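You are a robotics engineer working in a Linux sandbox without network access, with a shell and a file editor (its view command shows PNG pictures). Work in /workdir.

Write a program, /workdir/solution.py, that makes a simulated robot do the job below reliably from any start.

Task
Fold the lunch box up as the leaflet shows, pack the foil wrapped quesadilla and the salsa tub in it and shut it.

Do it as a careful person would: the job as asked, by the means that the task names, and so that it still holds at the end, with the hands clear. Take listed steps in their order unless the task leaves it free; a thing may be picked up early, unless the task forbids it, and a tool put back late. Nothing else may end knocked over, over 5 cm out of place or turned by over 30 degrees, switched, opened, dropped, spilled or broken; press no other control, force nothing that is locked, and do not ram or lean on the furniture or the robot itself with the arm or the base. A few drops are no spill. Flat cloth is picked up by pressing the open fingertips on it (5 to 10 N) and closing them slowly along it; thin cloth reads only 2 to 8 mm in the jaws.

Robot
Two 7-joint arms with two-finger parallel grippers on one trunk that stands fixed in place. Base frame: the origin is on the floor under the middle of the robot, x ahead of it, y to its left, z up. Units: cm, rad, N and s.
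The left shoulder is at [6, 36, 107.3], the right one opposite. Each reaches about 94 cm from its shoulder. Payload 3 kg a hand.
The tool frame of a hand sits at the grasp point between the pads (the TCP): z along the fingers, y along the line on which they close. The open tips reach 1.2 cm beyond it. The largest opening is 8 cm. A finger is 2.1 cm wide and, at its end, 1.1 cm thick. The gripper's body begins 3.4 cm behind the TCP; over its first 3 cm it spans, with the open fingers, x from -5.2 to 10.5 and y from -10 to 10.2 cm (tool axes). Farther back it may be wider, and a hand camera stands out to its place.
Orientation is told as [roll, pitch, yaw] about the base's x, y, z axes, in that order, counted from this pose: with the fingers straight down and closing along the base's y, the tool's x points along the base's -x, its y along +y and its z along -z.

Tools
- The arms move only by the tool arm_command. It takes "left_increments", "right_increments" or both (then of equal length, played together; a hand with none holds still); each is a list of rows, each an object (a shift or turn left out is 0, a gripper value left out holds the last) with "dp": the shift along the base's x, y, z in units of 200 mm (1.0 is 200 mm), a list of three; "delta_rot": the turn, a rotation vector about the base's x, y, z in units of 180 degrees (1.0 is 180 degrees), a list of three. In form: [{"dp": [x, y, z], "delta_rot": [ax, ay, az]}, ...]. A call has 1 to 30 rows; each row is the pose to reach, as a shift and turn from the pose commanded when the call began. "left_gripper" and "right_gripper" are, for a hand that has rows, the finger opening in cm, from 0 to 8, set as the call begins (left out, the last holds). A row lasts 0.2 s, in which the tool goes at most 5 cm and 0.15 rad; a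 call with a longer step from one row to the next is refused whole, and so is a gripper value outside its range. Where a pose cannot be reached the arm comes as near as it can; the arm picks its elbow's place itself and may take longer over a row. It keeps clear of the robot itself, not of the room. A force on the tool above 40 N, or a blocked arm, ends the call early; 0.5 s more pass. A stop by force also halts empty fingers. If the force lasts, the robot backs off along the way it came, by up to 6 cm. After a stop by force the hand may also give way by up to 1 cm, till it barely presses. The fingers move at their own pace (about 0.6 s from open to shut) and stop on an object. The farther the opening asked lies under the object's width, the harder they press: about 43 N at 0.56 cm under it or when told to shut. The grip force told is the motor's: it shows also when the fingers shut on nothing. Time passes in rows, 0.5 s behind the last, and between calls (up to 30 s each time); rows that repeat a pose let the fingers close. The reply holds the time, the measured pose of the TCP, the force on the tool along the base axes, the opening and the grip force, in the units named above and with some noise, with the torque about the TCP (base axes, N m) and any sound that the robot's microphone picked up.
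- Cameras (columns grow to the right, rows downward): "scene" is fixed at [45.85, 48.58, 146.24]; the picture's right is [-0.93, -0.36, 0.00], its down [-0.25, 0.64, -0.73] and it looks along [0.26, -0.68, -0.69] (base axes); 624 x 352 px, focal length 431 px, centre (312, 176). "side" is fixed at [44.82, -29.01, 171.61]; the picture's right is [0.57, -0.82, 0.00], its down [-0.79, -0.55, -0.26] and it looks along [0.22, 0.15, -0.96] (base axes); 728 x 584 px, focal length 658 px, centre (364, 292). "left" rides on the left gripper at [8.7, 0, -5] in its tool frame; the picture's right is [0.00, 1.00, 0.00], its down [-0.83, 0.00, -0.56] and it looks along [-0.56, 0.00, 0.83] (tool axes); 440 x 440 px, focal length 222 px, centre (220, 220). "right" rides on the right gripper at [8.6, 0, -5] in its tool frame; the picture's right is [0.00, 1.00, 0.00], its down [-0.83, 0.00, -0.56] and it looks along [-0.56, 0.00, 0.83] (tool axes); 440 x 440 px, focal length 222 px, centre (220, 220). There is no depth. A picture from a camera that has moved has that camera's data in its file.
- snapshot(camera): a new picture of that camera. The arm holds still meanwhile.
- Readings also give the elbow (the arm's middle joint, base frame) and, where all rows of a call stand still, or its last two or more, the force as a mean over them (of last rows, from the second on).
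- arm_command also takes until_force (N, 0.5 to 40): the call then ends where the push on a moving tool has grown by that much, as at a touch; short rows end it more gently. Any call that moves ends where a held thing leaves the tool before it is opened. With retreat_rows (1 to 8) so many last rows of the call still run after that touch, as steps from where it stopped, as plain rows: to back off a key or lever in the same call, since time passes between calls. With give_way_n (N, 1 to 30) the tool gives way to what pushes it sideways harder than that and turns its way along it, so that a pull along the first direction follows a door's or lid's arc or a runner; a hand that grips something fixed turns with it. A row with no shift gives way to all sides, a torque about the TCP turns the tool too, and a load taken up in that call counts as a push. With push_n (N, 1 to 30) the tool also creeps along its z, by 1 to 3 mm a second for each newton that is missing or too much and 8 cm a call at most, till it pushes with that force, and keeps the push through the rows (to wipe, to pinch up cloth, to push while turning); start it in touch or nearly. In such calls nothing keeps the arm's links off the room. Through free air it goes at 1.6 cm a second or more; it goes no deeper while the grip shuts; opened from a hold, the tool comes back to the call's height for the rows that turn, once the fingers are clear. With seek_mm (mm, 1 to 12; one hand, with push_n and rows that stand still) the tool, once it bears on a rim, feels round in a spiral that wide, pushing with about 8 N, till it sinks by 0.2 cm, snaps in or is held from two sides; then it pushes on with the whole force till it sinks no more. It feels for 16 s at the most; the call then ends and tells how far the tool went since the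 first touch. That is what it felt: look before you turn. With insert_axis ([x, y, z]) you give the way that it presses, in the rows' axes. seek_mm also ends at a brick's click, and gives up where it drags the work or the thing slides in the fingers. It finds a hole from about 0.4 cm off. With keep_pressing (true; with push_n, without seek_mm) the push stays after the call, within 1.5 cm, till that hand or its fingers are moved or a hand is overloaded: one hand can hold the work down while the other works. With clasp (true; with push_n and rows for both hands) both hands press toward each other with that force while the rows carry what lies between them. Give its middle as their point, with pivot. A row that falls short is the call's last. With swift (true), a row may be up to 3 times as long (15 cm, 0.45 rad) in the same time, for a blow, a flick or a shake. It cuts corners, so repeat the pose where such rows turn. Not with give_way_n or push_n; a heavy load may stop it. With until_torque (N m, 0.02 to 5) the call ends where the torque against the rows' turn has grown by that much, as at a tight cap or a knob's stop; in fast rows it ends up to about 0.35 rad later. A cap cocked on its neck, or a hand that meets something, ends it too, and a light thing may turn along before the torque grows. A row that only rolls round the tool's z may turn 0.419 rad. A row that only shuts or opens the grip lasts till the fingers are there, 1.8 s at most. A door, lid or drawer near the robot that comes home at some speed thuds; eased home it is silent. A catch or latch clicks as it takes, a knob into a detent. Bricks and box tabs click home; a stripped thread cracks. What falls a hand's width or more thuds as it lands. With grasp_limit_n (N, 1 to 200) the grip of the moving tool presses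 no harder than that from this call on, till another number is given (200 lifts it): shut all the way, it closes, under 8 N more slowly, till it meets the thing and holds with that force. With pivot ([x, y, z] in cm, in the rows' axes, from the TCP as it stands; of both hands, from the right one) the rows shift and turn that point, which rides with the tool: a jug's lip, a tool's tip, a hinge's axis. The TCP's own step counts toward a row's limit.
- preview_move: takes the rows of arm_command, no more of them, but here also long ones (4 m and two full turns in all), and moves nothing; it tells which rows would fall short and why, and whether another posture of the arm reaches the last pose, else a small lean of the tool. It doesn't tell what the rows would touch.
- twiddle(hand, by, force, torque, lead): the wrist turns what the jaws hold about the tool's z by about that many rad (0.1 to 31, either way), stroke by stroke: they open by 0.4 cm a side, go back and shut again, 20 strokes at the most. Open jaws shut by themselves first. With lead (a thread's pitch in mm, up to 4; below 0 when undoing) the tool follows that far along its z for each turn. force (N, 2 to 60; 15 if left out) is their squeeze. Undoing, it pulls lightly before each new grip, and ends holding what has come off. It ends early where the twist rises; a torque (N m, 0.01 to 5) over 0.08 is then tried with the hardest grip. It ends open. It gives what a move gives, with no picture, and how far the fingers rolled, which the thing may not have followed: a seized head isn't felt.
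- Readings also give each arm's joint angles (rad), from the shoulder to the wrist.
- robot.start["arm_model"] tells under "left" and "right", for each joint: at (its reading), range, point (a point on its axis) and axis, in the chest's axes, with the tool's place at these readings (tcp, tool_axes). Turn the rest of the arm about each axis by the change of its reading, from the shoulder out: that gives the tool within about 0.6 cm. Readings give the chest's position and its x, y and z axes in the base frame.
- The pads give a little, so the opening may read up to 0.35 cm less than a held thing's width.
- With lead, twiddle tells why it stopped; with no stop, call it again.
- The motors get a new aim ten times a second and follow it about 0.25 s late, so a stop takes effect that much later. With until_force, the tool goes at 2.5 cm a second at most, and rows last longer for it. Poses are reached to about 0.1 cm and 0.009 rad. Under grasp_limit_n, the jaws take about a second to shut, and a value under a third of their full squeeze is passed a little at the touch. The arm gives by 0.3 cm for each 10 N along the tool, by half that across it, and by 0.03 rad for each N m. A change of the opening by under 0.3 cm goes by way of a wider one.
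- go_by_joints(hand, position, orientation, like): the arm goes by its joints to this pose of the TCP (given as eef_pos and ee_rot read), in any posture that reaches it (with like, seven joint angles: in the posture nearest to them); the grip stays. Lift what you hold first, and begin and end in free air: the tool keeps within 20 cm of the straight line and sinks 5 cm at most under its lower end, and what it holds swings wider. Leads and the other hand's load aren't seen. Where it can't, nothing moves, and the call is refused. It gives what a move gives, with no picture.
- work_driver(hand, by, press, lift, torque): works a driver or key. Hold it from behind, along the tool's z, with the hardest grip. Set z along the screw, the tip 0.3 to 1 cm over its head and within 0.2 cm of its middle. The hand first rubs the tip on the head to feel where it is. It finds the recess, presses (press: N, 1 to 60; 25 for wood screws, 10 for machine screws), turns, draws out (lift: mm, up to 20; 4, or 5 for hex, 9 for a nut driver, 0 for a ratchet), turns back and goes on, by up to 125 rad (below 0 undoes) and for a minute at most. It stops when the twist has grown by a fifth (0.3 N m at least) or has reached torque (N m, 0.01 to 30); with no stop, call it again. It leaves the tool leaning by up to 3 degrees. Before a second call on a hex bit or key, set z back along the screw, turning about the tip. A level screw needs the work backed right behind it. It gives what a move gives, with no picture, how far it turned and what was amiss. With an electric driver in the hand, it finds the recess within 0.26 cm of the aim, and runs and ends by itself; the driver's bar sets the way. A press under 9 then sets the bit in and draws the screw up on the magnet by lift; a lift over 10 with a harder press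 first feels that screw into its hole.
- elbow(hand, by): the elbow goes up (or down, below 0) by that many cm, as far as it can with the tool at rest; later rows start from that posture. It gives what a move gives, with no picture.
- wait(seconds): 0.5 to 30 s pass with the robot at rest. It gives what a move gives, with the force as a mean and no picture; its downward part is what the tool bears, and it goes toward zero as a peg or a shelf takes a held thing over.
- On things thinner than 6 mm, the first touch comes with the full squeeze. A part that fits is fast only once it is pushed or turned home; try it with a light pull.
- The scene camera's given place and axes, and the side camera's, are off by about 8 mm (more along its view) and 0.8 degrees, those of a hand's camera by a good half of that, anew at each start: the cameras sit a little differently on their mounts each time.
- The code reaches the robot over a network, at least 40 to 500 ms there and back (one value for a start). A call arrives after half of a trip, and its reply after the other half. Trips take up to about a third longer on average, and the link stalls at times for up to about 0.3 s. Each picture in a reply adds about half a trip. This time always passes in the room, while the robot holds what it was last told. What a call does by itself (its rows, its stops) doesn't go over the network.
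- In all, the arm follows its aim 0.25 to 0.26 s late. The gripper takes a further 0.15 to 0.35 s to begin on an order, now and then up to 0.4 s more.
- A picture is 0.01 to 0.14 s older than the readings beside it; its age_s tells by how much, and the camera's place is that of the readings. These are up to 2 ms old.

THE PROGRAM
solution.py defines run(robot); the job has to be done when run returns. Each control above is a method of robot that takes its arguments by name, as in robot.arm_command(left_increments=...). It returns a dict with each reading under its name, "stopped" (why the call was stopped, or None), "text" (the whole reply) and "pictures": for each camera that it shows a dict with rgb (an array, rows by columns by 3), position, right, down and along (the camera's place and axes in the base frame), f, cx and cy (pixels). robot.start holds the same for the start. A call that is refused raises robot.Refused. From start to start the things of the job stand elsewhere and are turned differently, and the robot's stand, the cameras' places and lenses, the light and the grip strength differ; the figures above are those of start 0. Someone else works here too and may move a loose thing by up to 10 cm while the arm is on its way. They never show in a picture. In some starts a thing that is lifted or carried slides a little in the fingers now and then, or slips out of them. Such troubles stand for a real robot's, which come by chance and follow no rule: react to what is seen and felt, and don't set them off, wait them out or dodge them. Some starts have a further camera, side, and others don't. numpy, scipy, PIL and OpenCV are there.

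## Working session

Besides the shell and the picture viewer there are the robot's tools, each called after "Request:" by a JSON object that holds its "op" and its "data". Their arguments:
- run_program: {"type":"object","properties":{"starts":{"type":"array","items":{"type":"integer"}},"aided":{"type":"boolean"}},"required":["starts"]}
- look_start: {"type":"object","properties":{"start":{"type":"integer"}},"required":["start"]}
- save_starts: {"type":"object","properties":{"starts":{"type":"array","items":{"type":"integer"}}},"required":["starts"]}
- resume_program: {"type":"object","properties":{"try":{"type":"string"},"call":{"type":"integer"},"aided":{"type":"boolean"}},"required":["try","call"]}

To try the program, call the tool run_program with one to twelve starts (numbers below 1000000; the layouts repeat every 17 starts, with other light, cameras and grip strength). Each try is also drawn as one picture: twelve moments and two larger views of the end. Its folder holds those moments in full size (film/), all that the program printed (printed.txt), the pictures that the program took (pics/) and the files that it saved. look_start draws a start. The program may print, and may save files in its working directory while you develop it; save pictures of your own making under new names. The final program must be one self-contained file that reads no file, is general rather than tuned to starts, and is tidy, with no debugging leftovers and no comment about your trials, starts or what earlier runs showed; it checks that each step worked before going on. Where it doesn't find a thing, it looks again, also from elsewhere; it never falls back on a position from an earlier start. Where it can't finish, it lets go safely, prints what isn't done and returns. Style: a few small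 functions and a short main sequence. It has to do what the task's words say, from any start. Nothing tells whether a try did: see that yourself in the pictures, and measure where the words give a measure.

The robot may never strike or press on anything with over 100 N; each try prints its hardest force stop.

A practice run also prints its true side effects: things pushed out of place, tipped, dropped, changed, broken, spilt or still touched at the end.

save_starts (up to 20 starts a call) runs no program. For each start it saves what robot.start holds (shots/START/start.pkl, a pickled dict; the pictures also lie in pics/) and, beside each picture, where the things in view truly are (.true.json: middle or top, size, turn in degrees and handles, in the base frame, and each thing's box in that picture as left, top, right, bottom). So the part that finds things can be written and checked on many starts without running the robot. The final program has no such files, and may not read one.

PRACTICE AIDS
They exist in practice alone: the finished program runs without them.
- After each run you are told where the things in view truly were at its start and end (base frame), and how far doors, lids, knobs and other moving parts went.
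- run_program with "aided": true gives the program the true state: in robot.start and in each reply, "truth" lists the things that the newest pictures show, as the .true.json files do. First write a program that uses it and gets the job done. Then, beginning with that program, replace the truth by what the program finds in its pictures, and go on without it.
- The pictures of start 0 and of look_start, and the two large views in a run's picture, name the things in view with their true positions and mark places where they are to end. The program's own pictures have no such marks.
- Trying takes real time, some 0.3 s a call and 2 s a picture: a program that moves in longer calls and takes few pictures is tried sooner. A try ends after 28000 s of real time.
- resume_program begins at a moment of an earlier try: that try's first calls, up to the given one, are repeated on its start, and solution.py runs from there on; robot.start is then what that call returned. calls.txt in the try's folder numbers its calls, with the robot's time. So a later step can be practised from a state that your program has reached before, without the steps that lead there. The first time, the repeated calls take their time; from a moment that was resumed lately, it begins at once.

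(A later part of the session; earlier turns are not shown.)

```bash
cd /workdir && cat src/d_steps.py
```

```text
# ---------------------------------------------------------------- fingers on the card

def face(crease, flat, up, a, r):
    """The point r from the crease on the outside of a panel that is folded by a, and the outside's normal."""
    normal = sind(a) * flat - cosd(a) * up
    return crease + r * (cosd(a) * flat + sind(a) * up) + .15 * normal, normal


def bearing(frame, contact, turn, gap=0., toward=None, overlap=0.):
    """The pose in which a fingertip bears on a panel: the one that lies toward a direction, or else both, shut."""
    point, normal = contact
    sides = (-1, 1) if toward is None else (np.sign(turn[:, 1] @ toward),)
    finger = np.array([(x, k * (gap / 2 + back * (1.1 + .41 * d)), 1.2 - d)
                       for k in sides for x in (-1, 1) for back in (0, 1) for d in (0, 1.6)])
    tip = np.array([0, np.mean(sides) * (gap / 2 + (1.1 + .41 * overlap if overlap else .55)), 1.2 - overlap])
    return frame.pose(point + normal * ((tip - finger) @ turn.T @ normal).max(), turn, tip)


def standing(frame, u, v, w, turn):
    """The pose with the fingertips over (u, v) and their lowest corner at w."""
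    return frame.pose((u, v, w + .9 * abs(turn[2, 0])), turn)


def on_front(frame, u, lean, fold, depth=2.2, tipped=0.):
    """The pose that grips the front wall at this fold, with the floor tipped up about its back crease."""
    foot, a = np.array([u, 5.27 - 10.54 * cosd(tipped), .15 + 10.54 * sind(tipped)]), fold + tipped
    return frame.pose(foot + (4.93 - depth) * np.array([0, -cosd(a), sind(a)]), rot(X, 90 - a) @ hand(0, lean))


def grip_card(arm):
    arm.stay(grip=0)
    check(.12 < arm.gap < .6, 'the card is not in the fingers')


def stand_on(arm, frame, u, v, turn, newtons):
    arm.reach(standing(frame, u, v, .8, turn))
    arm.press(newtons)


def lift_off(arm, height=0.):
    arm.shift(1.6 * Z, step=.5)
    if height:
        arm.shift(height * Z)


# ---------------------------------------------------------------- making room

def feel_table(job):
    arm = job.left
    arm.fly(job.frame(arm).pose((0, 4, 2.5), rot(Z, job.box.frame.yaw + 90) @ hand(0)), 10, 0)
    arm.stay(10, push_n=5)
    check(arm.force[2] > 2.5, 'the table was not felt')
    job.sight.table = arm.aim[0][2] - 1.5
    lift_off(arm, 20)


def get_bearings(job):
    """Finds the blank, then learns from it the table's height and how the cameras sit."""
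    job.survey()
    job.sight.learn_wood(job.pictures)
    job.find_box(job.pictures, spread=180, calibrate=True)
    feel_table(job)
    job.find_box(job.pictures, spread=8, calibrate=True)
    job.edge, job.right_end = job.sight.table_sides(job.pictures)
    for food in job.food:
        job.find_food(food, job.pictures)


def grasp_turn(job, food):
    """The turn of the hand that closes across the food and keeps best clear of the wall beside the table."""
    def cost(option):
        camera, skew = option
        outline = np.array([(10.5, 0, 0), (-5.2, 0, 0), (2.2, 10.2, 0), (2.2, -10.2, 0), (-2.2, 10.2, 0), (-2.2, -10.2, 0)])
        beyond = job.right_end + 1 - food.frame.origin[1] - (outline @ hand(camera)[1]).min()
        return max(beyond, 0) + abs(skew) / 15 * (food is job.food[0]) + abs(camera - 180) / 200
    skews = range(-30, 31, 15) if food is job.food[0] else range(0, 180, 15)
    options = [(food.frame.yaw % 180 + half + skew, skew) for half in (0, 180, 360) for skew in skews]
    return hand(min((option for option in options if 95 < option[0] < 395), key=cost)[0])


def pick(job, food):
    """Takes the food by its upper part, so that the hand need not go deep into the box."""
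    arm = job.right
    if job.carried is food and arm.gap > 3:
        return
    job.carried = None

    def pose(height):
        return food.frame.point((0, 0, height)), grasp_turn(job, food)
    for _ in range(4):
        before = food.frame.origin
        arm.fly(pose(10), 6, 7.4)
        job.find_food(food, job.snap(arm))
        if np.linalg.norm(food.frame.origin - before) < 1.5:
            break
    arm.move(pose(5))
    arm.reach(pose(food.panels['floor'][-1][1] + .25), step=1.5)
    arm.stay(3, grip=0, grasp_limit_n=15)
    check(3.5 < arm.gap < 5.2, f'the {food.name} is not in the fingers')
    job.carried = food
    arm.shift(8 * Z, step=2.5)


def put(job, pose):
    arm, food = job.right, job.carried
    check(arm.gap > 3, f'the {food.name} slipped out')
    arm.reach(pose, step=1)
    arm.stay(grip=arm.gap + .6, grasp_limit_n=200)
    job.carried = None
    arm.shift(4 * Z, step=1.5)


def set_aside(job, food):
    """Moves food that lies within the sweep of the flaps to a free place by the table's right end."""
    sight = job.sight
    if not job.carried and food.corners(food.frame, food.folds)[0][..., 1].max() < -36.5:
        return
    free = np.uint8(sight.map(job.pictures, 0, like_wood) > .4)
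    for thing in job.food:
        outline = thing.corners(thing.frame, thing.folds)[0][0]
        cv2.fillConvexPoly(free, sight.cells(outline), int(thing is food), shift=4)
        cv2.polylines(free, [sight.cells(outline)], True, int(thing is food), 7 if thing is food else 1, shift=4)
    y = max(job.right_end + 12, -43)
    room = cv2.distanceTransform(free, cv2.DIST_L2, 3)[:, np.searchsorted(sight.ys, y)] * sight.CELL
    x = sight.xs[(10 * np.minimum(room, 6.5) - abs(sight.xs - 50)).argmax()]
    pick(job, food)
    food.frame, height = Frame((x, y, sight.table), 0), food.panels['floor'][-1][1] + .3
    job.right.move((food.frame.point((0, 0, 9)), hand(180)), (food.frame.point((0, 0, 4)), hand(180)), step=3)
    put(job, (food.frame.point((0, 0, height)), hand(180)))
    job.right.shift(6 * Z)
    job.find_food(food, job.snap(job.right))


PRESS_POINTS = np.array([[(-10.3, 7.5, 0), (10.3, 7.5, 0)], [(0, -3, 0), (0, 19, 0)],
                         [(-10.5, -2, 0), (5, 17, 0)], [(10.5, -2, 0), (-5, 17, 0)]])


def drag(job, goal):
    """Two fingertips pull the blank along. It slips under them, so they go a quarter farther than it should."""
    start, middle = job.box.frame, np.array([0, 4, 0])
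    turn = np.clip(1.25 * wrap(goal.yaw - start.yaw), -50, 50)
    shift = 1.25 * (goal.point(middle) - start.point(middle))

    def frame_at(f):
        yaw = start.yaw + f * turn
        return Frame(start.point(middle) + f * shift - rot(Z, yaw) @ middle, yaw)

    def azimuth(pair):
        return np.degrees(np.arctan2(*(pair[0] - pair[1])[1::-1]))

    def awkward(pair):
        nearest = min(frame_at(f).point(pair)[:, 0].min() for f in (0, 1))
        return abs(wrap(start.yaw + azimuth(pair) + turn / 2 - 82)) + 20 * max(0, job.edge + 3 - nearest)
    pair = min([*PRESS_POINTS, *PRESS_POINTS[:, ::-1]], key=awkward)

    def poses(fractions, heights):
        return {arm: [frame_at(f).pose(point + w * Z, hand(azimuth(pair) + 90 + 90 * arm.side)) for f in fractions]
                for arm, point, w in zip(job.arms, pair, heights)}
    job.play(poses([0], (8, 8)), left_gripper=0, right_gripper=0)
    job.play(poses([0], (.7, .7)), step=2)
    job.play({arm: [arm.aim] * 5 for arm in job.arms}, push_n=7)
    try:
        job.play(poses(np.linspace(0, 1, 8)[1:], [arm.aim[0][2] - 1.2 - start.origin[2] for arm in job.arms]), step=1)
    finally:
        job.box.frame = frame_at(.8)
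        job.play({arm: [(arm.aim[0] + w * Z, arm.aim[1]) for w in (.2, .5, 1.5, 8)] for arm in job.arms})


def bring_to_edge(job):
    """Turns the blank in the open, then lays it with its front wall over the table's edge."""
    for _ in range(12):
        job.play({arm: [job.view(arm)] for arm in job.arms})
        job.find_box(job.snap(*job.arms), ('front', 'back') if job.box.folds['front'] else ())
        goal, (u, v, _) = job.at(job.edge + 7.2, -9), job.at(job.edge + 7.2, -9).local(job.box.frame.origin)
        turn = abs(wrap(goal.yaw - job.box.frame.yaw))
        if turn < 4 and abs(u) < 1.5 and abs(v) < .8:
            return
        drag(job, goal if turn < 25 else job.at(max(job.edge + 13, 40), -11))
    raise Failed('the blank does not follow the fingers')


# ---------------------------------------------------------------- front and back walls

def lift_front(job):
    """The right hand holds the blank down while a pad of the left lifts the overhanging wall, then grips it."""
    left, right = job.arms
    frame, turn = job.frame(left), rot(X, 17) @ hand(0, -8)

    def pad(a, overlap, bite, gap=7.):
        r = 4.93 - bite
        edge = face(np.array([6.1, -5.27, .15]), -Y, Z, a, r)[0]
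        return frame.pose(edge + overlap * rot(X, 17) @ -Z, turn, (0, -np.sign(turn[1, 1]) * gap / 2, 1.2))
    left.fly(pad(0, -3.5, -2.5), 6, 7, elbow_out=7)
    right.fly(standing(job.frame(right), 6, 5.8, 4, hand(0, -6)), 4, 8, elbow_out=7)
    right.reach(standing(job.frame(right), 6, 5.8, .8, hand(0, -6)))
    left.reach(*[pad(0, 1.2, bite) for bite in (-1.5, -.6, .4)], step=.5)
    right.press(26)
    job.box.frame = Frame(frame.point((0, .5, 0)), frame.yaw)
    frame = job.frame(left)
    lifting = (0, 1.2, 0), (12, 1.2, .2), (25, 1.2, .15), (40, 1.63, .1), (60, 2.2, .1)
    left.move(*[pad(a, *keyed(a, lifting)) for a in (3, 7, 12, 18, 25, 32, 39, 46, 53, 60, 67)], step=1)
    for gap in (4.5, 2, 0):
        left.move(pad(69, 2.2, 0, max(gap, .3)), grip=gap)
    check(.12 < left.gap < .6, 'the front wall is not in the fingers')


def raise_front(job):
    """Creases the back wall by tipping the floor up, and folds the front wall far over so that it stays up."""
    left, right = job.arms
    bring_to_edge(job)
    lift_front(job)
    frame, turn = job.frame(right), hand(270, 30)

    def wall(fold, tipped=0):
        return on_front(frame.of(left), 6.1, -8, fold, tipped=tipped)
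    lift_off(right)
    right.move(standing(frame, 11.4, 12, 3, hand(0)), standing(frame, 11.4, 12, 3, turn), standing(frame, 11.4, 7.8, 1.5, turn))
    stand_on(right, frame, 11.4, 7.8, turn, 14)
    left.move(*[wall(69 - a, a) for a in (*range(0, 69, 4), *range(60, 19, -5))], step=1.5)
    lift_off(right)
    right.move(standing(frame, 11.4, 10, 8, turn), standing(frame, 11.4, 20, 14, turn))
    left.move(wall(65, 5), wall(80, 2.5), wall(88, 2))
    left.move(wall(90), wall(90), grip=1)
    left.reach(wall(90))
    grip_card(left)
    left.move(*[wall(a) for a in (95, 100, 105, 110, 114, 118, *range(112, 71, -8))], step=1.5)
    left.let_go()
    job.look(right, dict(front=60, back=19))
    check(job.box.folds['front'] > 45 and job.box.folds['back'] > 9, 'the walls did not take their creases')


def raise_back(job):
    """The left hand pins a side flap while the right sweeps the lid, and with it the back wall, far over."""
    left, right = job.arms
    frame, turn, start = job.frame(right), hand(270, 20), job.box.folds['back']
    crease = np.array([3.5, 5.27, .15])

    def by_edge(a, overlap, behind=0):
        return frame.pose(face(crease + behind * Y, Y, Z, a, 19.7)[0], turn, (1, 0, 1.2 - overlap))

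    def by_face(a, r=None):
        return frame.pose(face(crease, Y, Z, a, r or np.interp(a, (75, 110, 140), (17.7, 16, 12)))[0], turn, (1, 0, 1.2))
    left.fly(standing(frame.of(left), 17, 0, 4, hand(0, -8)), 7, 6, elbow_out=5)
    stand_on(left, frame.of(left), 17, 0, hand(0, -8), 20)
    overlap = np.clip(19.7 * sind(start) - 1.5, 1.5, 4)
    right.fly(frame.offset(job.view(right), (0, 20, -4)), grip=0)
    right.fly(by_edge(start, -3, 1.5), 5)
    right.move(by_edge(start, overlap, 1.5))
    right.move(*[by_edge(a, np.interp(a, (start, 70), (overlap, 2))) for a in np.linspace(start, 70, 12)],
               *[by_face(a) for a in range(75, 141, 5)], step=2.5)
    right.move(by_face(146), step=.5)
    right.move(*[by_face(a) for a in range(140, 64, -5)], by_face(65, 23), step=3)
    lift_off(left, 9)
    job.look(right, dict(front=60, back=70, lid=0))
    check(job.box.folds['back'] > 55, 'the back wall does not stay up')


# ---------------------------------------------------------------- ears and side walls

LEANING, UPRIGHT, LOCKED = (5.2, -27, 82, 2.2), (3.6, -2, 80, 2.2), (4.2, -33, 88, 1.8)


def holding(job, arm, grip, fold=None):
    u, lean, usual, depth = grip
    return on_front(job.frame(arm), u, lean, fold or usual, depth)


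def release(job):
    if job.holder:
        job.holder[0].let_go(7)
        job.box.folds['front'] = 88 if job.holder[1] is LOCKED else 62
        job.holder = None


def hold_box(job, arm, grip, place):
    """The arm takes the front wall and stands the box at its place, unless it holds it so already."""
    u, lean, fold, depth = grip
    if job.holder != (arm, grip) or arm.gap < .12:
        release(job)
        frame = job.look(arm, {crease: job.box.folds[crease] for crease in ('front', 'back')})
        near, loose = frame.origin[0] < 46, job.box.folds['front'] < 80
        first = [on_front(frame, u, -4 if near else lean, 76 if loose else fold, d) for d in (-1, depth)]
        arm.other.fly(job.at(*place).of(arm.other).pose((22, 0, 23), hand(0)), elbow_out=3 + 3 * arm.side)
        arm.fly(first[0], 3, 6 if loose else 3, elbow_out=7 if near else 4)
        arm.reach(first[1], step=2)
        arm.stay(grip=3)
        grip_card(arm)
        job.holder, job.box.frame = (arm, grip), job.at(*place)
        last = on_front(job.frame(arm), u, -4 if near else lean, fold, depth)
        arm.move(frame.offset(first[1], .4 * Z), frame.offset(last, .4 * Z), step=2.5)
        arm.move(last, step=.3)
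        arm.stay(grip=.9)
        arm.reach(holding(job, arm, grip))
        grip_card(arm)
    job.box.folds['front'] = fold
    return job.look(arm.other, dict(back=job.box.folds['back']))


# For each angle of an ear: the hand's camera, lean and roll, and the finger's place along and up the ear.
BACK_EAR_PAD = ((-18, 5, -30, 0, 4.2, 2.8), (0, 0, -30, 0, 4.1, 2.8), (30, -15, -30, 8, 3.8, 2.7),
                (60, -65, -30, 15, 3.6, 2.7), (90, -75, -28, 20, 3.6, 2.8))
BACK_EAR = (40, -80, -31, 12, 3.6, 2.8), (80, -88, -31, 14, 3.5, 2.8), (120, -95, -26, 20, 3.3, 3), (168, -98, -23, 23, 3.1, 3)
FRONT_EAR = (0, -20, -22, 0, 3.3, 2.2),
FRONT_EAR_LOCKED = (0, -30, -22, 10, 3.3, 2.6), (70, -60, -22, 20, 3.3, 2.8)


def on_ear(job, arm, wall, a, table, gap=0.):
    camera, lean, roll, r, up = keyed(a, table)
    k, fold = (1 if wall == 'back' else -1), job.box.folds[wall]
    if table is BACK_EAR:
        lean += .35 * (88 - fold) * np.clip(a / 60 - 1, 0, 1)
    contact = face(np.array([8, k * (5.27 + up * cosd(fold)), .15 + up * sind(fold)]), X, rot(X, k * fold) @ Z, a, r)
    return bearing(job.frame(arm), contact, hand(camera, lean, roll), gap, contact[1] if gap else None)


def start_back_ear(job, arm):
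    """A pad reaches in behind the ear, under the lid's wing, and turns it out to where shut fingers can get at it."""
    frame = job.frame(arm)
    path = [on_ear(job, arm, 'back', a, BACK_EAR_PAD, 7) for a in (-18, *range(-10, 101, 10), *range(90, 49, -10))]
    arm.fly(frame.offset(path[0], (5, 0, 3)), 5, 7, elbow_out=4 - 6 * arm.side)
    arm.move(frame.offset(path[0], (2.5, 0, .5)), path[0], step=3)
    arm.move(*path[1:], frame.offset(path[-1], (2, 0, 5.5)), step=1.5)
    job.box.folds[arm.name + ' back ear'] = 50


def fold_ear(job, arm, wall, table, start, top, **posture):
    """Folds an ear over to top; it springs back to about half of that."""
    frame = job.frame(arm)
    path = [on_ear(job, arm, wall, a, table) for a in np.linspace(start, top, 16)]
    first, back = frame.offset(path[0], (0, -1.2 * (start == 0), 0)), path[:15 * int(.42 * top - start) // (top - start):-1]
    arm.fly(frame.offset(first, (3, 0, 6)), grip=0, **posture)
    arm.move(frame.offset(first, (1, 0, 4)), first, step=3)
    arm.move(*path, *path[-3:], step=1.2)
    back = [on_ear(job, arm, wall, a, table) for a in np.linspace(top, .42 * top, 8)]
    arm.move(*back, frame.offset(back[-1], (1, 0, 5)), step=2.5)
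    job.box.folds[f'{arm.name} {wall} ear'] = .51 * top


def on_flap(a, r, v):
    return face(np.array([8.33, v, .15]), X, Z, a, r)


def crease_flap(job, arm, grip, folds, top):
    """The holder lifts the box so that a finger gets under the side flap's end, which is then folded up to top."""
    frame, holder, turn = job.frame(arm), arm.other, hand(0, -28)
    p, R = holding(job, holder, grip, folds[0])

    def lifted(f):
        return p + 4.3 * f * Z, frame.axes @ rot(-Y, 6 * f) @ frame.axes.T @ R

    def under(point, overlap):
        return frame.pose(point, turn, (-1, 0, 1.2 - overlap))

    def by_edge(a, overlap, out=0):
        return under((8.33 + 10.75 * cosd(a) + out, -3, .15 + 10.75 * sind(a)), overlap)
    holder.move(lifted(0), lifted(1), step=1)
    arm.fly(under((21, -3, 6.3), -2), 3, 0, elbow_out=4 - 6 * arm.side)
    arm.move(under((21, -3, 6.3), 3.5), under((19.7, -3, 6.3), 3.5), step=2)
    fractions = np.linspace(0, 1, 8)
    job.play({arm: [under((19.5 - 2.9 * f ** 1.5, -3, 6.3 + .8 * f), 3.3) for f in fractions],
              holder: [lifted(1 - f) for f in fractions]}, step=.7)
    arm.move(*[by_edge(a, np.interp(a, (40, 70), (3.3, 2))) for a in range(45, 71, 5)], step=1.5)
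    holder.move(holding(job, holder, grip, folds[1]), turn=.07)
    over = [bearing(frame, on_flap(a, 9, -3), turn) for a in np.linspace(72, top, 6)]
    arm.move(*over, *over[::-1], by_edge(60, 2), by_edge(50, 2), by_edge(42, 2, 1.5), by_edge(42, -5, 1.5), step=1.5)
    holder.move(holding(job, holder, grip), turn=.07)
    job.look(arm, {arm.name + ' side': 45, 'back': job.box.folds['back']})
    check(job.box.folds[arm.name + ' side'] > 30, 'the side flap does not stay up')


def roll_in(job, arm):
    """One finger stands the side flap up and rolls it over the ears, then the other closes on it from outside."""
    frame = job.frame(arm)

    def inner_wall(a):
        rim = min(.75 * a, 70)
        crease = np.array([8.33 - .7 * sind(rim), -.7, 5.24 + .7 * cosd(rim)])
        contact = face(crease, Z, -X, a, np.interp(a, (90, 145), (3.5, 3.4)))
        return bearing(frame, contact, hand(270, 0, np.interp(a, (40, 100), (20, 4))), 5, -X)
    start = min(job.box.folds[arm.name + ' side'] - 6, 46)
    up = [bearing(frame, on_flap(a, 10.75, -.7), hand(270, 0, 20), 5, -X, 1.6) for a in np.linspace(start, 90, 8)]
    arm.fly(frame.offset(up[0], 1.5 * X), 6, 5, elbow_out=1 - 3 * arm.side)
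    arm.move(*up, step=1.5)
    arm.move(*[inner_wall(a) for a in range(10, 141, 10)], step=1)
    arm.move(frame.pose((8, -.7, 1.9), hand(270, 0, 2)), step=.5)
    for gap in (3.2, 1.4):
        arm.stay(grip=gap)


def click_home(job, arm):
    """Pinches the double wall and presses on its rim with the palm until the tabs click into the floor."""
    pose = job.frame(arm).pose((8, -.7, 1.15), hand(270))
    for _ in range(3):
        arm.reach(pose, step=.3)
        arm.stay(3, grip=.85)
        arm.stay(12, push_n=28)
        arm.stay(3, grip=3)
        arm.aim = arm.pose
        if job.clicks >= 2:
            break
        arm.shift(Z)
        arm.stay(grip=1.4)
    arm.shift(7 * Z)
    check(job.clicks >= 2, 'the tabs did not click home')
    job.box.folds.update({f'{arm.name} {panel}': 90 for panel in ('side', 'rim', 'inner', 'front ear', 'back ear')}, front=88, back=88)


FIRST_PLACE, SECOND_PLACE, LAST_PLACE = (50, -10), (54, -17), (48, -5)


def fold_right_ears(job):
    arm = job.right
    hold_box(job, job.left, LEANING, FIRST_PLACE)
    if job.box.folds['right back ear'] < 30:
        start_back_ear(job, arm)
    fold_ear(job, arm, 'front', FRONT_EAR, 0, 145, elbow_out=-2)
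    job.look(arm, dict(back=job.box.folds['back']))
    fold_ear(job, arm, 'back', BACK_EAR, 30, 145)


def crease_right_flap(job):
    hold_box(job, job.left, LEANING, FIRST_PLACE)
    crease_flap(job, job.right, LEANING, (78, 72), 97)


def fold_left_ears(job):
    arm = job.left
    hold_box(job, job.right, UPRIGHT, FIRST_PLACE)
    if job.box.folds['left back ear'] < 30:
        start_back_ear(job, arm)
    fold_ear(job, arm, 'front', FRONT_EAR, 0, 145, elbow_out=10)


def lock_right_side(job):
    """The left hand keeps both walls upright, by the back wall and the front ear, while the right rolls its side in."""
    left, right = job.arms
    frame = hold_box(job, right, UPRIGHT, FIRST_PLACE)

    def clamp(u, v, w):
        return frame.pose((u, v, w), hand(180, 75), (-1.05, 3.1, 1.2))
    right.move(holding(job, right, UPRIGHT, 90), turn=.05)
    left.fly(clamp(14, 11, 7.5), 4, 6.2, elbow_out=4)
    left.move(clamp(8, 11, 5.9), clamp(8, 6.2, 5.9), step=1.5)
    left.reach(clamp(7.5, 5.45, 4.9), step=.6)
    left.stay(8, push_n=15, insert_axis=[0, 0, -1], keep_pressing=True)
    release(job)
    job.look(right, {'front': 92, 'back': 87, 'right side': job.box.folds['right side']})
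    check(min(job.box.folds['front'], job.box.folds['back']) > 81, 'the walls are not held upright')
    job.clicks = 0
    roll_in(job, right)
    left.aim = left.pose
    left.shift(1.5 * Z, step=.3)
    left.move(frame.offset(left.aim, (7, 1, 1)), frame.offset(left.aim, (10, 1, 9)))
    click_home(job, right)


def crease_left_flap(job):
    arm = job.left
    hold_box(job, job.right, LOCKED, SECOND_PLACE)
    fold_ear(job, arm, 'back', BACK_EAR, 35, 163, elbow_out=-1, bend=-.3)
    fold_ear(job, arm, 'front', FRONT_EAR_LOCKED, 55, 168, elbow_out=10)
    crease_flap(job, arm, LOCKED, (88, 88), 88)


def lock_left_side(job):
    hold_box(job, job.right, LOCKED, SECOND_PLACE)
    job.clicks = 0
    roll_in(job, job.left)
    release(job)
    click_home(job, job.left)


# ---------------------------------------------------------------- packing and shutting

def place_box(job):
    """Carries the open box to where both hands can get at it from the sides."""
    left = job.left
    hold_box(job, left, LOCKED, LAST_PLACE)
    release(job)
    left.fly(job.at(*LAST_PLACE).of(left).pose((24, 0, 23), hand(0)), elbow_out=6)


def pack(job, food):
    arm, (u, v, w) = job.right, ((2.1, -.45, 1.9) if food is job.food[0] else (-2.5, -1.5, 2.1))
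    pick(job, food)
    arm.move(job.frame(arm).pose((22, -3, 9), hand(270)))
    frame = job.look(job.left, fly=False).of(arm)
    arm.move(*[frame.pose(place, hand(270)) for place in ((u, -3, 9), (u, v, 4.8))], step=3)
    put(job, frame.pose((u, v, w), hand(270)))
    arm.move(*[frame.pose(place, hand(270)) for place in ((u, -3, 9), (22, -3, 9))])


HINGE = np.array([0, 5.53, 5.18])


def along_lid(a):
    return np.array([0, -sind(a), cosd(a)])


def fold_wing(job, arm):
    """From the side, one finger turns the lid's wing in, and both then pinch it flat against the lid."""
    frame, turn = job.frame(arm), hand(180, 70)
    crease = HINGE + 6.5 * along_lid(-3) + 7.2 * X
    path = [bearing(frame, face(crease, X, -Y, a, 3), turn, 4, -Y) for a in (*range(0, 91, 10), *range(99, 136, 9))]
    arm.fly(frame.offset(path[0], (5, 1.2, 0)), 6, 4, elbow_out=2 - 2 * arm.side)
    arm.move(frame.offset(path[0], 1.2 * Y), *path, step=1.5)
    arm.move(*[frame.pose(crease + (-2.5, -.2, 0), turn)] * 6, step=.5, grip=0, grasp_limit_n=15)
    check(.35 < arm.gap < 2.2, 'the wing is not in the fingers')
    job.box.folds[arm.name + ' wing'] = 103


def leave_wing(job, arm):
    arm.stay(grip=5, grasp_limit_n=200)
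    arm.move(job.frame(arm).offset(arm.aim, (8, 0, 1)), step=2)


def astride(frame, lid, flap, roll):
    """One finger on the lid and the other on its tuck flap, which that sets to the given fold."""
    turn = rot(X, roll) @ hand(0, -8)
    reach = 10.17 + .15 * np.tan(np.radians(flap / 2)) - 3.5 * sind(flap - 90 + lid - roll) / sind(flap)
    return frame.pose(HINGE + X + reach * along_lid(lid) + .15 * along_lid(lid - 90), turn, (0, np.sign(turn[1, 1]) * 1.75, 1.2))


# For each angle of the lid: the tuck flap's fold and the hand's roll.
SHUTTING = (-3, 110, -30), (60, 112, 15), (68, 110, 14), (76, 100, 9), (84, 92, 3), (91.5, 90, 0)


def fold_wings(job):
    left, right = job.arms
    frame = job.look(left, dict(lid=job.box.folds['lid']))
    top = [frame.pose(HINGE + 3.5 * X + r * along_lid(-3), hand(0, -12)) for r in (15.6, 11.6)]
    left.fly(top[0], 3, 4, elbow_out=5)
    left.move(top[1], step=2)
    grip_card(left)
    fold_wing(job, right)
    left.let_go(5, 4)
    left.move(frame.offset(left.aim, 18 * X))
    fold_wing(job, left)
    leave_wing(job, right)


def shut_lid(job):
    """The right hand folds the tuck flap and leads it in behind the front wall; the left holds lid, then box, still."""
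    left, right = job.arms
    frame = job.look(right, {'lid': 0})
    crease, turn = HINGE + X + 10.17 * along_lid(-3), rot(X, -30) @ hand(0, -8)
    path = [bearing(frame, face(crease, along_lid(-3), along_lid(87), a, 3.3), turn, 3.5, -Y) for a in range(0, 101, 10)]
    right.fly(frame.offset(path[0], 1.5 * Y), 5, 3.5)
    right.move(*path, astride(frame, *SHUTTING[0]), step=1.5)
    leave_wing(job, left)
    job.box.folds['tuck'] = 110

    def rim(u, w):
        return job.frame(left).pose((u, 0, w), hand(180, 80), (-1.05, 0, 1.2))
    left.move(rim(15, 10), grip=6, step=2.5)
    frame = job.look(left, fly=False).of(right)
    left.move(rim(8.2, 7), step=2.5)
    left.reach(rim(8.05, 5.9))
    left.stay(8, push_n=15, insert_axis=[0, 0, -1], keep_pressing=True)
    right.move(*[astride(frame, a, *keyed(a, SHUTTING)) for a in (*range(0, 61, 5), 63, 66, 69, 72, 76, 80, 84, 88, 91.5)], step=1.2)
    lift_off(right, 8)
    left.aim = left.pose
    lift_off(left)
    left.move(frame.of(left).offset(left.aim, (8, 0, 8)))
    job.look(right, dict(lid=90, tuck=90))


# ---------------------------------------------------------------- the job

def recover(job):
    """Frees both hands from the box and looks the table over afresh."""
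    for arm in job.arms:
        arm.aim = arm.pose
        if arm is job.left or not job.carried:
            arm.stay(grip=max(arm.gap, 3), grasp_limit_n=200)
        arm.shift(Z, step=.5)
        arm.shift(-6 * arm.aim[1][:, 2], step=2)
        arm.shift(max(0, job.sight.table + 24 - arm.aim[0][2]) * Z)
    job.holder = None
    if job.edge:
        job.survey()
        job.find_box(job.pictures, [crease for crease, fold in job.box.folds.items() if 5 < fold < 85])


def attempt(job, step, *arguments):
    """Does a step, with two more tries if it fails. Returns None, or the last problem."""
    problem = None
    for _ in range(3):
        try:
            if problem:
                recover(job)
            return step(job, *arguments)
        except Failed as failure:
            problem = failure
    return problem


def run(robot):
    job = Job(robot)
    steps = [(get_bearings,), *[(set_aside, food) for food in job.food], (raise_front,), (raise_back,),
             (fold_right_ears,), (crease_right_flap,), (fold_left_ears,), (lock_right_side,),
             (crease_left_flap,), (lock_left_side,), (place_box,), *[(pack, food) for food in job.food],
             (fold_wings,), (shut_lid,)]
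    for number, step in enumerate(steps):
        problem = attempt(job, *step)
        if problem:
            print(f'Stopped: {problem}. Not done:', ', '.join(s[0].__name__.replace('_', ' ') for s in steps[number:]))
            return
    print('The lunch box is folded, packed and shut.')
```

```bash
cd /workdir && cat dev/mock.py dev/m1.py dev/model.py dev/t5.py
```

```text
"""kinematic stand-in for the robot: postures, joint limits, elbow, arm-arm distance"""
import pickle, numpy as np
from scipy.spatial.transform import Rotation as Rot
DOWN = np.diag([-1., 1., -1.])
def rv(a, t):
    K = np.array([[0, -a[2], a[1]], [a[2], 0, -a[0]], [-a[1], a[0], 0]]); return np.eye(3)+np.sin(t)*K+(1-np.cos(t))*K @ K
class Mock:
    class Refused(Exception): pass
    def __init__(s, st=14):
        S = pickle.load(open(f'/workdir/shots/{st}/start.pkl', 'rb')); s.S = S; s.M = S['arm_model']; s.CH = np.array(S['chest position'])
        s.q = {h: np.array(S[h+'_joint angles']) for h in ('left', 'right')}; s.gap = dict(left=8, right=8)
        s.A = {h: (np.array(m['axis'])/np.linalg.norm(m['axis'], axis=1)[:, None], np.array(m['point'])) for h, m in s.M.items() if h in s.q}
        s.cmd = {h: s.fk(h, s.q[h])[:2] for h in s.q}; s.t = 0; s.truth = []; s.reset(); s.start = {**S, **s.reply()}; s.hook = None
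    def reset(s): s.worst = dict(arms=(99,), elbow=99, lim=(9,), err=0, speed=0)
    def fk(s, h, q):
        m = s.M[h]; R = np.eye(3); t = np.zeros(3); a = []; p = []
        for ax, pt, d in zip(*s.A[h], q-m['at']):
            a.append(R @ ax); p.append(R @ pt+t); r = rv(ax, d); t = t+R @ (pt-r @ pt); R = R @ r
        P = R @ m['tcp']+t; a = np.array(a); p = np.array(p)
        return P+s.CH, Rot.from_matrix(R @ np.array(m['tool_axes']).T).as_matrix(), np.c_[np.cross(a, P-p), a*20].T, a, p+s.CH
    def solve(s, h, q, P, R, like=None, n=5):
        rg = np.array(s.M[h]['range']); q = q.copy()
        for i in range(n):
            p, r, J = s.fk(h, q)[:3]; e = np.r_[P-p, 20*Rot.from_matrix(R @ r.T).as_rotvec()]
            if like is None and np.abs(e).max() < .02: break
            for k in range(2):
                Ji = J.T @ np.linalg.inv(J @ J.T+np.eye(6)*.05); d = Ji @ e
                if like is not None and i < n-10: d += (np.eye(7)-Ji @ J) @ (like-q)*.3
                d *= min(1, .25/max(1e-9, np.abs(d).max())); bad = (q+d < rg[:, 0]) | (q+d > rg[:, 1])
                if not bad.any(): break
                J = J*~bad
            q = np.clip(q+d, rg[:, 0], rg[:, 1])
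        return q, np.linalg.norm(e)
    def balls(s, h, q):
        P, R, _, a, p = s.fk(h, q); E, W = p[3], p[4]; f = a[4]*np.sign(a[4] @ (W-E)); a6 = a[5]; z = R[:, 2]; out = []
        def cap(n, u, v, r): out.extend((n, c, r) for c in np.linspace(u, v, int(np.linalg.norm(u-v)/2.5)+2))
        cap('elbow', E-6*a[3], E+6*a[3], 6); cap('fore', W-34*f, W-21*f, 6); cap('fork', W-20*f+6*a6, W+8*a6, 4.8); cap('l6', W-2*a6, W+5*a6, 5.2)
        cap('l7', P-25*z, P-13*z, 5); cap('hand', P-7*z-8*R[:, 1], P-7*z+8*R[:, 1], 4); cap('cam', P-7*z+9*R[:, 0], P-8*z, 1.8)
        return [o[0] for o in out], np.array([o[1] for o in out]), np.array([o[2] for o in out])
    def apart(s, q=None):
        q = q or s.q; (n, c, r), (m, d, t) = [s.balls(h, q[h]) for h in ('left', 'right')]
        D = np.linalg.norm(c[:, None]-d, axis=2)-r[:, None]-t
        H = np.isin(n, ('hand', 'cam'))[:, None] & np.isin(m, ('hand', 'cam')); D = D+H*30
        i, j = np.unravel_index(D.argmin(), D.shape); return round(D[i, j], 1), n[i], m[j]
    def check(s):
        w = s.worst; w['arms'] = min(w['arms'], s.apart()); n, c, r = s.balls('right', s.q['right']); w['elbow'] = min(w['elbow'], round((c[:, 1]-r).min(), 1))
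        for h, q in s.q.items():
            rg = np.array(s.M[h]['range']); d = np.minimum(q-rg[:, 0], rg[:, 1]-q); w['lim'] = min(w['lim'], (round(d.min(), 2), h[0], int(d.argmin())+1))
        if s.hook: s.hook(s)
    def reply(s):
        r = dict(stopped=None, text='', time_s=s.t, truth=s.truth, pictures={})
        for h, q in s.q.items():
            p, R = s.cmd[h]
            r.update({h+'_eef_pos': p, h+'_ee_rot': Rot.from_matrix(R @ DOWN).as_euler('xyz'), h+'_contact_force': np.zeros(3), h+'_finger_gap': s.gap[h], h+'_joint angles': q, h+'_grasp_force': 0, h+'_elbow': s.fk(h, q)[4][3], h+'_wrist_torque': np.zeros(3)})
        return r
    def arm_command(s, **a):
        hs = [h for h in s.q if h+'_increments' in a]; c0 = dict(s.cmd)
        for h in hs: s.gap[h] = a.get(h+'_gripper', s.gap[h])
        for i in range(len(a[hs[0]+'_increments'])):
            for h in hs:
                row = a[h+'_increments'][i]; s.cmd[h] = (c0[h][0]+20*np.array(row.get('dp', [0]*3)), Rot.from_rotvec(np.pi*np.array(row.get('delta_rot', [0]*3))).as_matrix() @ c0[h][1])
                q, e = s.solve(h, s.q[h], *s.cmd[h], n=8); s.worst['speed'] = max(s.worst['speed'], round(np.abs(q-s.q[h]).max(), 2)); s.q[h] = q; s.worst['err'] = max(s.worst['err'], round(e, 1))
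            s.t += .2; s.check()
        s.t += .6; return s.reply()
    def go_by_joints(s, hand, position, orientation, like):
        s.cmd[hand] = (np.array(position), Rot.from_euler('xyz', orientation).as_matrix() @ DOWN); q0 = s.q[hand]
        q, e = s.solve(hand, np.array(like), *s.cmd[hand], like=np.array(like), n=80); s.worst['err'] = max(s.worst['err'], round(e, 1)); keep = s.cmd[hand]
        for f in np.linspace(0, 1, 9)[1:]: s.q[hand] = q0+(q-q0)*f; s.cmd[hand] = s.fk(hand, s.q[hand])[:2]; s.check()
        s.cmd[hand] = keep; s.t += 2; return s.reply()
    def snapshot(s, camera): return dict(text='', stopped=None, truth=s.truth, pictures={camera: s.S['pictures'][camera]})
    def preview_move(s, **a): return s.reply()
    def put(s, c, yaw, **ang):
        s.truth = [dict(name='lunch box', centre=list(c), yaw=yaw, tilt=0)]+[dict(name='lunch box '+k.replace('_', ' '), now=v) for k, v in ang.items()]
def load(*files):
    ns = {}; exec('\n'.join(open('/workdir/dev/'+f).read() for f in files).replace("open('log.txt', 'w')", "open('/tmp/log.txt', 'w')"), ns); return ns
import sys, os; sys.path.insert(0,'/workdir/dev')
from mock import *
os.makedirs('/tmp/mk',exist_ok=True); os.chdir('/tmp/mk')
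exec(open('/workdir/solution.py').read())
m=Mock(13); m.put((66,-20,74),32); m.start['truth']=m.truth; run(m); print(m.worst)
import numpy as np, cv2, itertools
from scipy.spatial import ConvexHull
from scipy.spatial.transform import Rotation as Rot
np.set_printoptions(precision=2, suppress=True, linewidth=200)
DOWN = np.diag([-1., 1., -1.]); X, Y, Z = np.eye(3)
def rot(axis, deg):
    a = np.asarray(axis, float); return Rot.from_rotvec(a/np.linalg.norm(a)*np.radians(deg)).as_matrix()
def hand(cam, lean=0., roll=0.): return rot(Z, cam+180) @ rot(Y, lean) @ rot(X, roll) @ DOWN
class Hull:
    def __init__(s, name, P, raw=None):
        s.name = name
        if raw: s.V, s.E, s.S, s.edges = raw; return
        P = np.asarray(P, float); h = ConvexHull(P); s.V = P
        s.E = np.unique(h.equations.round(5), axis=0)
        ed = {}
        for t, eq in zip(h.simplices, h.equations):
            for a, b in itertools.combinations(sorted(t), 2): ed.setdefault((a, b), []).append(eq[:3])
        s.edges = [k for k, n in ed.items() if n[0] @ n[1] < 0.9999]
        s.S = np.vstack([np.linspace(P[a], P[b], int(np.linalg.norm(P[a]-P[b])/0.25)+2) for a, b in s.edges])
    def at(s, p, R):
        n = s.E[:, :3] @ R.T
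        return Hull(s.name, None, (s.V @ R.T+p, np.c_[n, s.E[:, 3]-n @ p], s.S @ R.T+p, s.edges))
    def sd(s, P): return (P @ s.E[:, :3].T+s.E[:, 3]).max(1)
def dist(a, b):
    if (np.maximum(a.V.min(0)-b.V.max(0), b.V.min(0)-a.V.max(0))).max() > 4: return 4.
    return min(a.sd(b.S).min(), b.sd(a.S).min())
def cub(x, y, z): return list(itertools.product(x, y, z))
def cyl(r, z0, z1, n=12): return [(r*np.cos(a), r*np.sin(a), z) for a in np.arange(n)*2*np.pi/n for z in (z0, z1)]
FING = [Hull('f+' if k > 0 else 'f-', cub((-1., 1.), (0, k*1.1), (1.2,))+cub((-1.05, 1.05), (0, k*2.5), (-2.2, -3.4))) for k in (1, -1)]
cam = np.array(cub((-1.3, 1.3), (-1.4, 1.4), (-2.8, 0))) @ rot(Y, -34).T+[8.7, 0, -5]
BODY = [Hull('body', cub((-2, 2), (-9.6, 9.6), (-3.4,))+cub((-2.2, 2.2), (-10.2, 10.2), (-4.5, -10.9))+cub((-3.1, 3.1), (-2, 2), (-9.5, -11))),
        Hull('bbox', cub((-5.2, -2.8), (-1.8, 1.8), (-4.3, -8.2))), Hull('cam', cam),
        Hull('stalk', cub((3,), (-.5, .5), (-9, -10))+cub((9,), (-.5, .5), (-6.7, -7.7))), Hull('l7', cyl(4.5, -11, -27))]
def hand_hulls(p, R, gap=0):
    return [FING[0].at(p+R[:, 1]*gap/2, R), FING[1].at(p-R[:, 1]*gap/2, R)]+[h.at(p, R) for h in BODY]
def at_tip(q, R, T=(0, 0, 1.2), gap=0): return hand_hulls(np.asarray(q, float)-R @ np.asarray(T, float), R, gap)
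def slab(name, poly): return Hull(name, [(u, v, w) for u, v in poly for w in (0, .3)])
def rect(u0, u1, v0, v1): return [(u0, v0), (u1, v0), (u1, v1), (u0, v1)]
HZ = 0.15
PAN = {'floor': (None, None, None, rect(-8.2, 8.2, -5.15, 5.15)),
       'FW': ('floor', (0, -5.27), -X, rect(-7.9, 7.9, -10.2, -5.4)), 'BW': ('floor', (0, 5.27), X, rect(-7.9, 7.9, 5.4, 10.2)),
       'LID': ('BW', (0, 10.31), X, rect(-7.1, 7.1, 10.45, 20.35)),
       'TF': ('LID', (0, 20.48), X, [(-6.7, 20.6), (6.7, 20.6), (6.7, 23), (6, 24.3), (4.6, 24.95), (-4.6, 24.95), (-6, 24.3), (-6.7, 23)])}
for S, k in (('L', -1), ('R', 1)):
    m = lambda P: [(k*u, v) for u, v in P]; ax = -k*Y
    ear = [(8.15, 5.55), (12.5, 5.55), (12.87, 5.95), (12.87, 8.55), (10.4, 10.05), (8.15, 10.2)]
    PAN[S+'OW'] = ('floor', (k*8.33, 0), ax, m(rect(8.45, 13.3, -5.4, 5.4)))
    PAN[S+'WT'] = (S+'OW', (k*13.42, 0), ax, m(rect(13.45, 14.1, -5.05, 5.05)))
    PAN[S+'IW'] = (S+'WT', (k*14.12, 0), ax, m([(14.25, -5.05), (19.06, -4.7), (19.06, 4.7), (14.25, 5.05)]))
    PAN[S+'FE'] = ('FW', (k*8., 0), ax, m([(u, -v) for u, v in ear])); PAN[S+'BE'] = ('BW', (k*8., 0), ax, m(ear))
    PAN[S+'LW'] = ('LID', (k*7.2, 0), ax, m([(7.35, 10.6), (8.6, 11), (10, 12.7), (11.35, 15), (11.35, 18.5), (7.35, 19.8)]))
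SL = {n: slab(n, p[3]) for n, p in PAN.items()}
def frames(ang):
    F = {}
    for n, (par, piv, ax, _) in PAN.items():
        if par is None: F[n] = (np.zeros(3), np.eye(3)); continue
        c = np.array([*piv, HZ]); R = rot(ax, ang.get(n, 0)); p0, R0 = F[par]
        F[n] = (p0+R0 @ (c-R @ c), R0 @ R)
    return F
def card(**ang): return [SL[n].at(*f) for n, f in frames(ang).items()]
def on(n, u, v, w=0., **ang):
    p, R = frames(ang)[n]; return p+R @ np.array([u, v, w])
def clear(A, B, lim=0.6, skip=()):
    return {f'{a.name}/{b.name}': round(float(d), 2) for a in A for b in B if a.name != b.name+'x' and (a.name, b.name) not in skip and (d := dist(a, b)) < lim}
def low(A, lim=0.6): return {h.name: round(float(h.V[:, 2].min()), 2) for h in A if h.V[:, 2].min() < lim}
def draw(groups, name='/tmp/m.png', views=((0, 0), (90, 0), (0, 90)), s=11, c=(0, 2, 8), size=480):
    ims = []
    for az, el in views:
        Rv = (rot(Z, az) @ rot(X, -el)).T; im = np.full((size, size, 3), 255, np.uint8)
        pr = lambda P: np.stack([size/2+s*((P-c) @ Rv.T)[..., 0], size/2-s*((P-c) @ Rv.T)[..., 2]], -1).round().astype(int)
        for G, col in zip(groups, [(0, 0, 0), (0, 0, 220), (220, 0, 0), (0, 150, 0)]):
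            for h in G:
                q = pr(h.V)
                for a, b in h.edges: cv2.line(im, tuple(map(int, q[a])), tuple(map(int, q[b])), col, 1, cv2.LINE_AA)
        ims.append(im)
    if name: cv2.imwrite(name, np.hstack(ims))
    return np.hstack(ims)
import sys; sys.path.insert(0,'/workdir/dev')
from mock import *
ns=load('lib.py','drag.py',*sys.argv[1:]); globals().update(ns)
def put(*a,**k): m.put(*a,**k); g.note(m.reply())
def log(s,tag='',*a,**k):
    w=m.worst; bad=w['arms'][0]<4.3 or w['elbow']<-49 or w['lim'][0]<.15 or w['err']>.3 or w['speed']>.45
    if bad: print('   ',tag,*w['arms'],'| y',w['elbow'],'| lim',*w['lim'],'| err',w['err'],'| v',w['speed'])
    m.reset()
Rig.log=log
def fresh():
    global m,g
    m=Mock(14); g=Rig(m); return m,g
if __name__=='__main__':
  for edge in (25,33,41):
    print(edge); fresh(); c=(edge+7,-10); put(c,-90,back_wall=19)
    B=front_up(g); tip_floor(g,B); pin(g,'left',B,inward=-5); g.log('pin'); lid_over(g,B); unpin(g,'left'); T=Box((50,-10),-90); to_work(g,T); put((50,-10),-90)
    pin(g,'left',T); g.log('pin'); ears(g,'right',T,inward=6); unpin(g,'left'); pin(g,'right',T.side(-1),inward=0); g.log('pin'); ears(g,'left',T.side(-1))
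```

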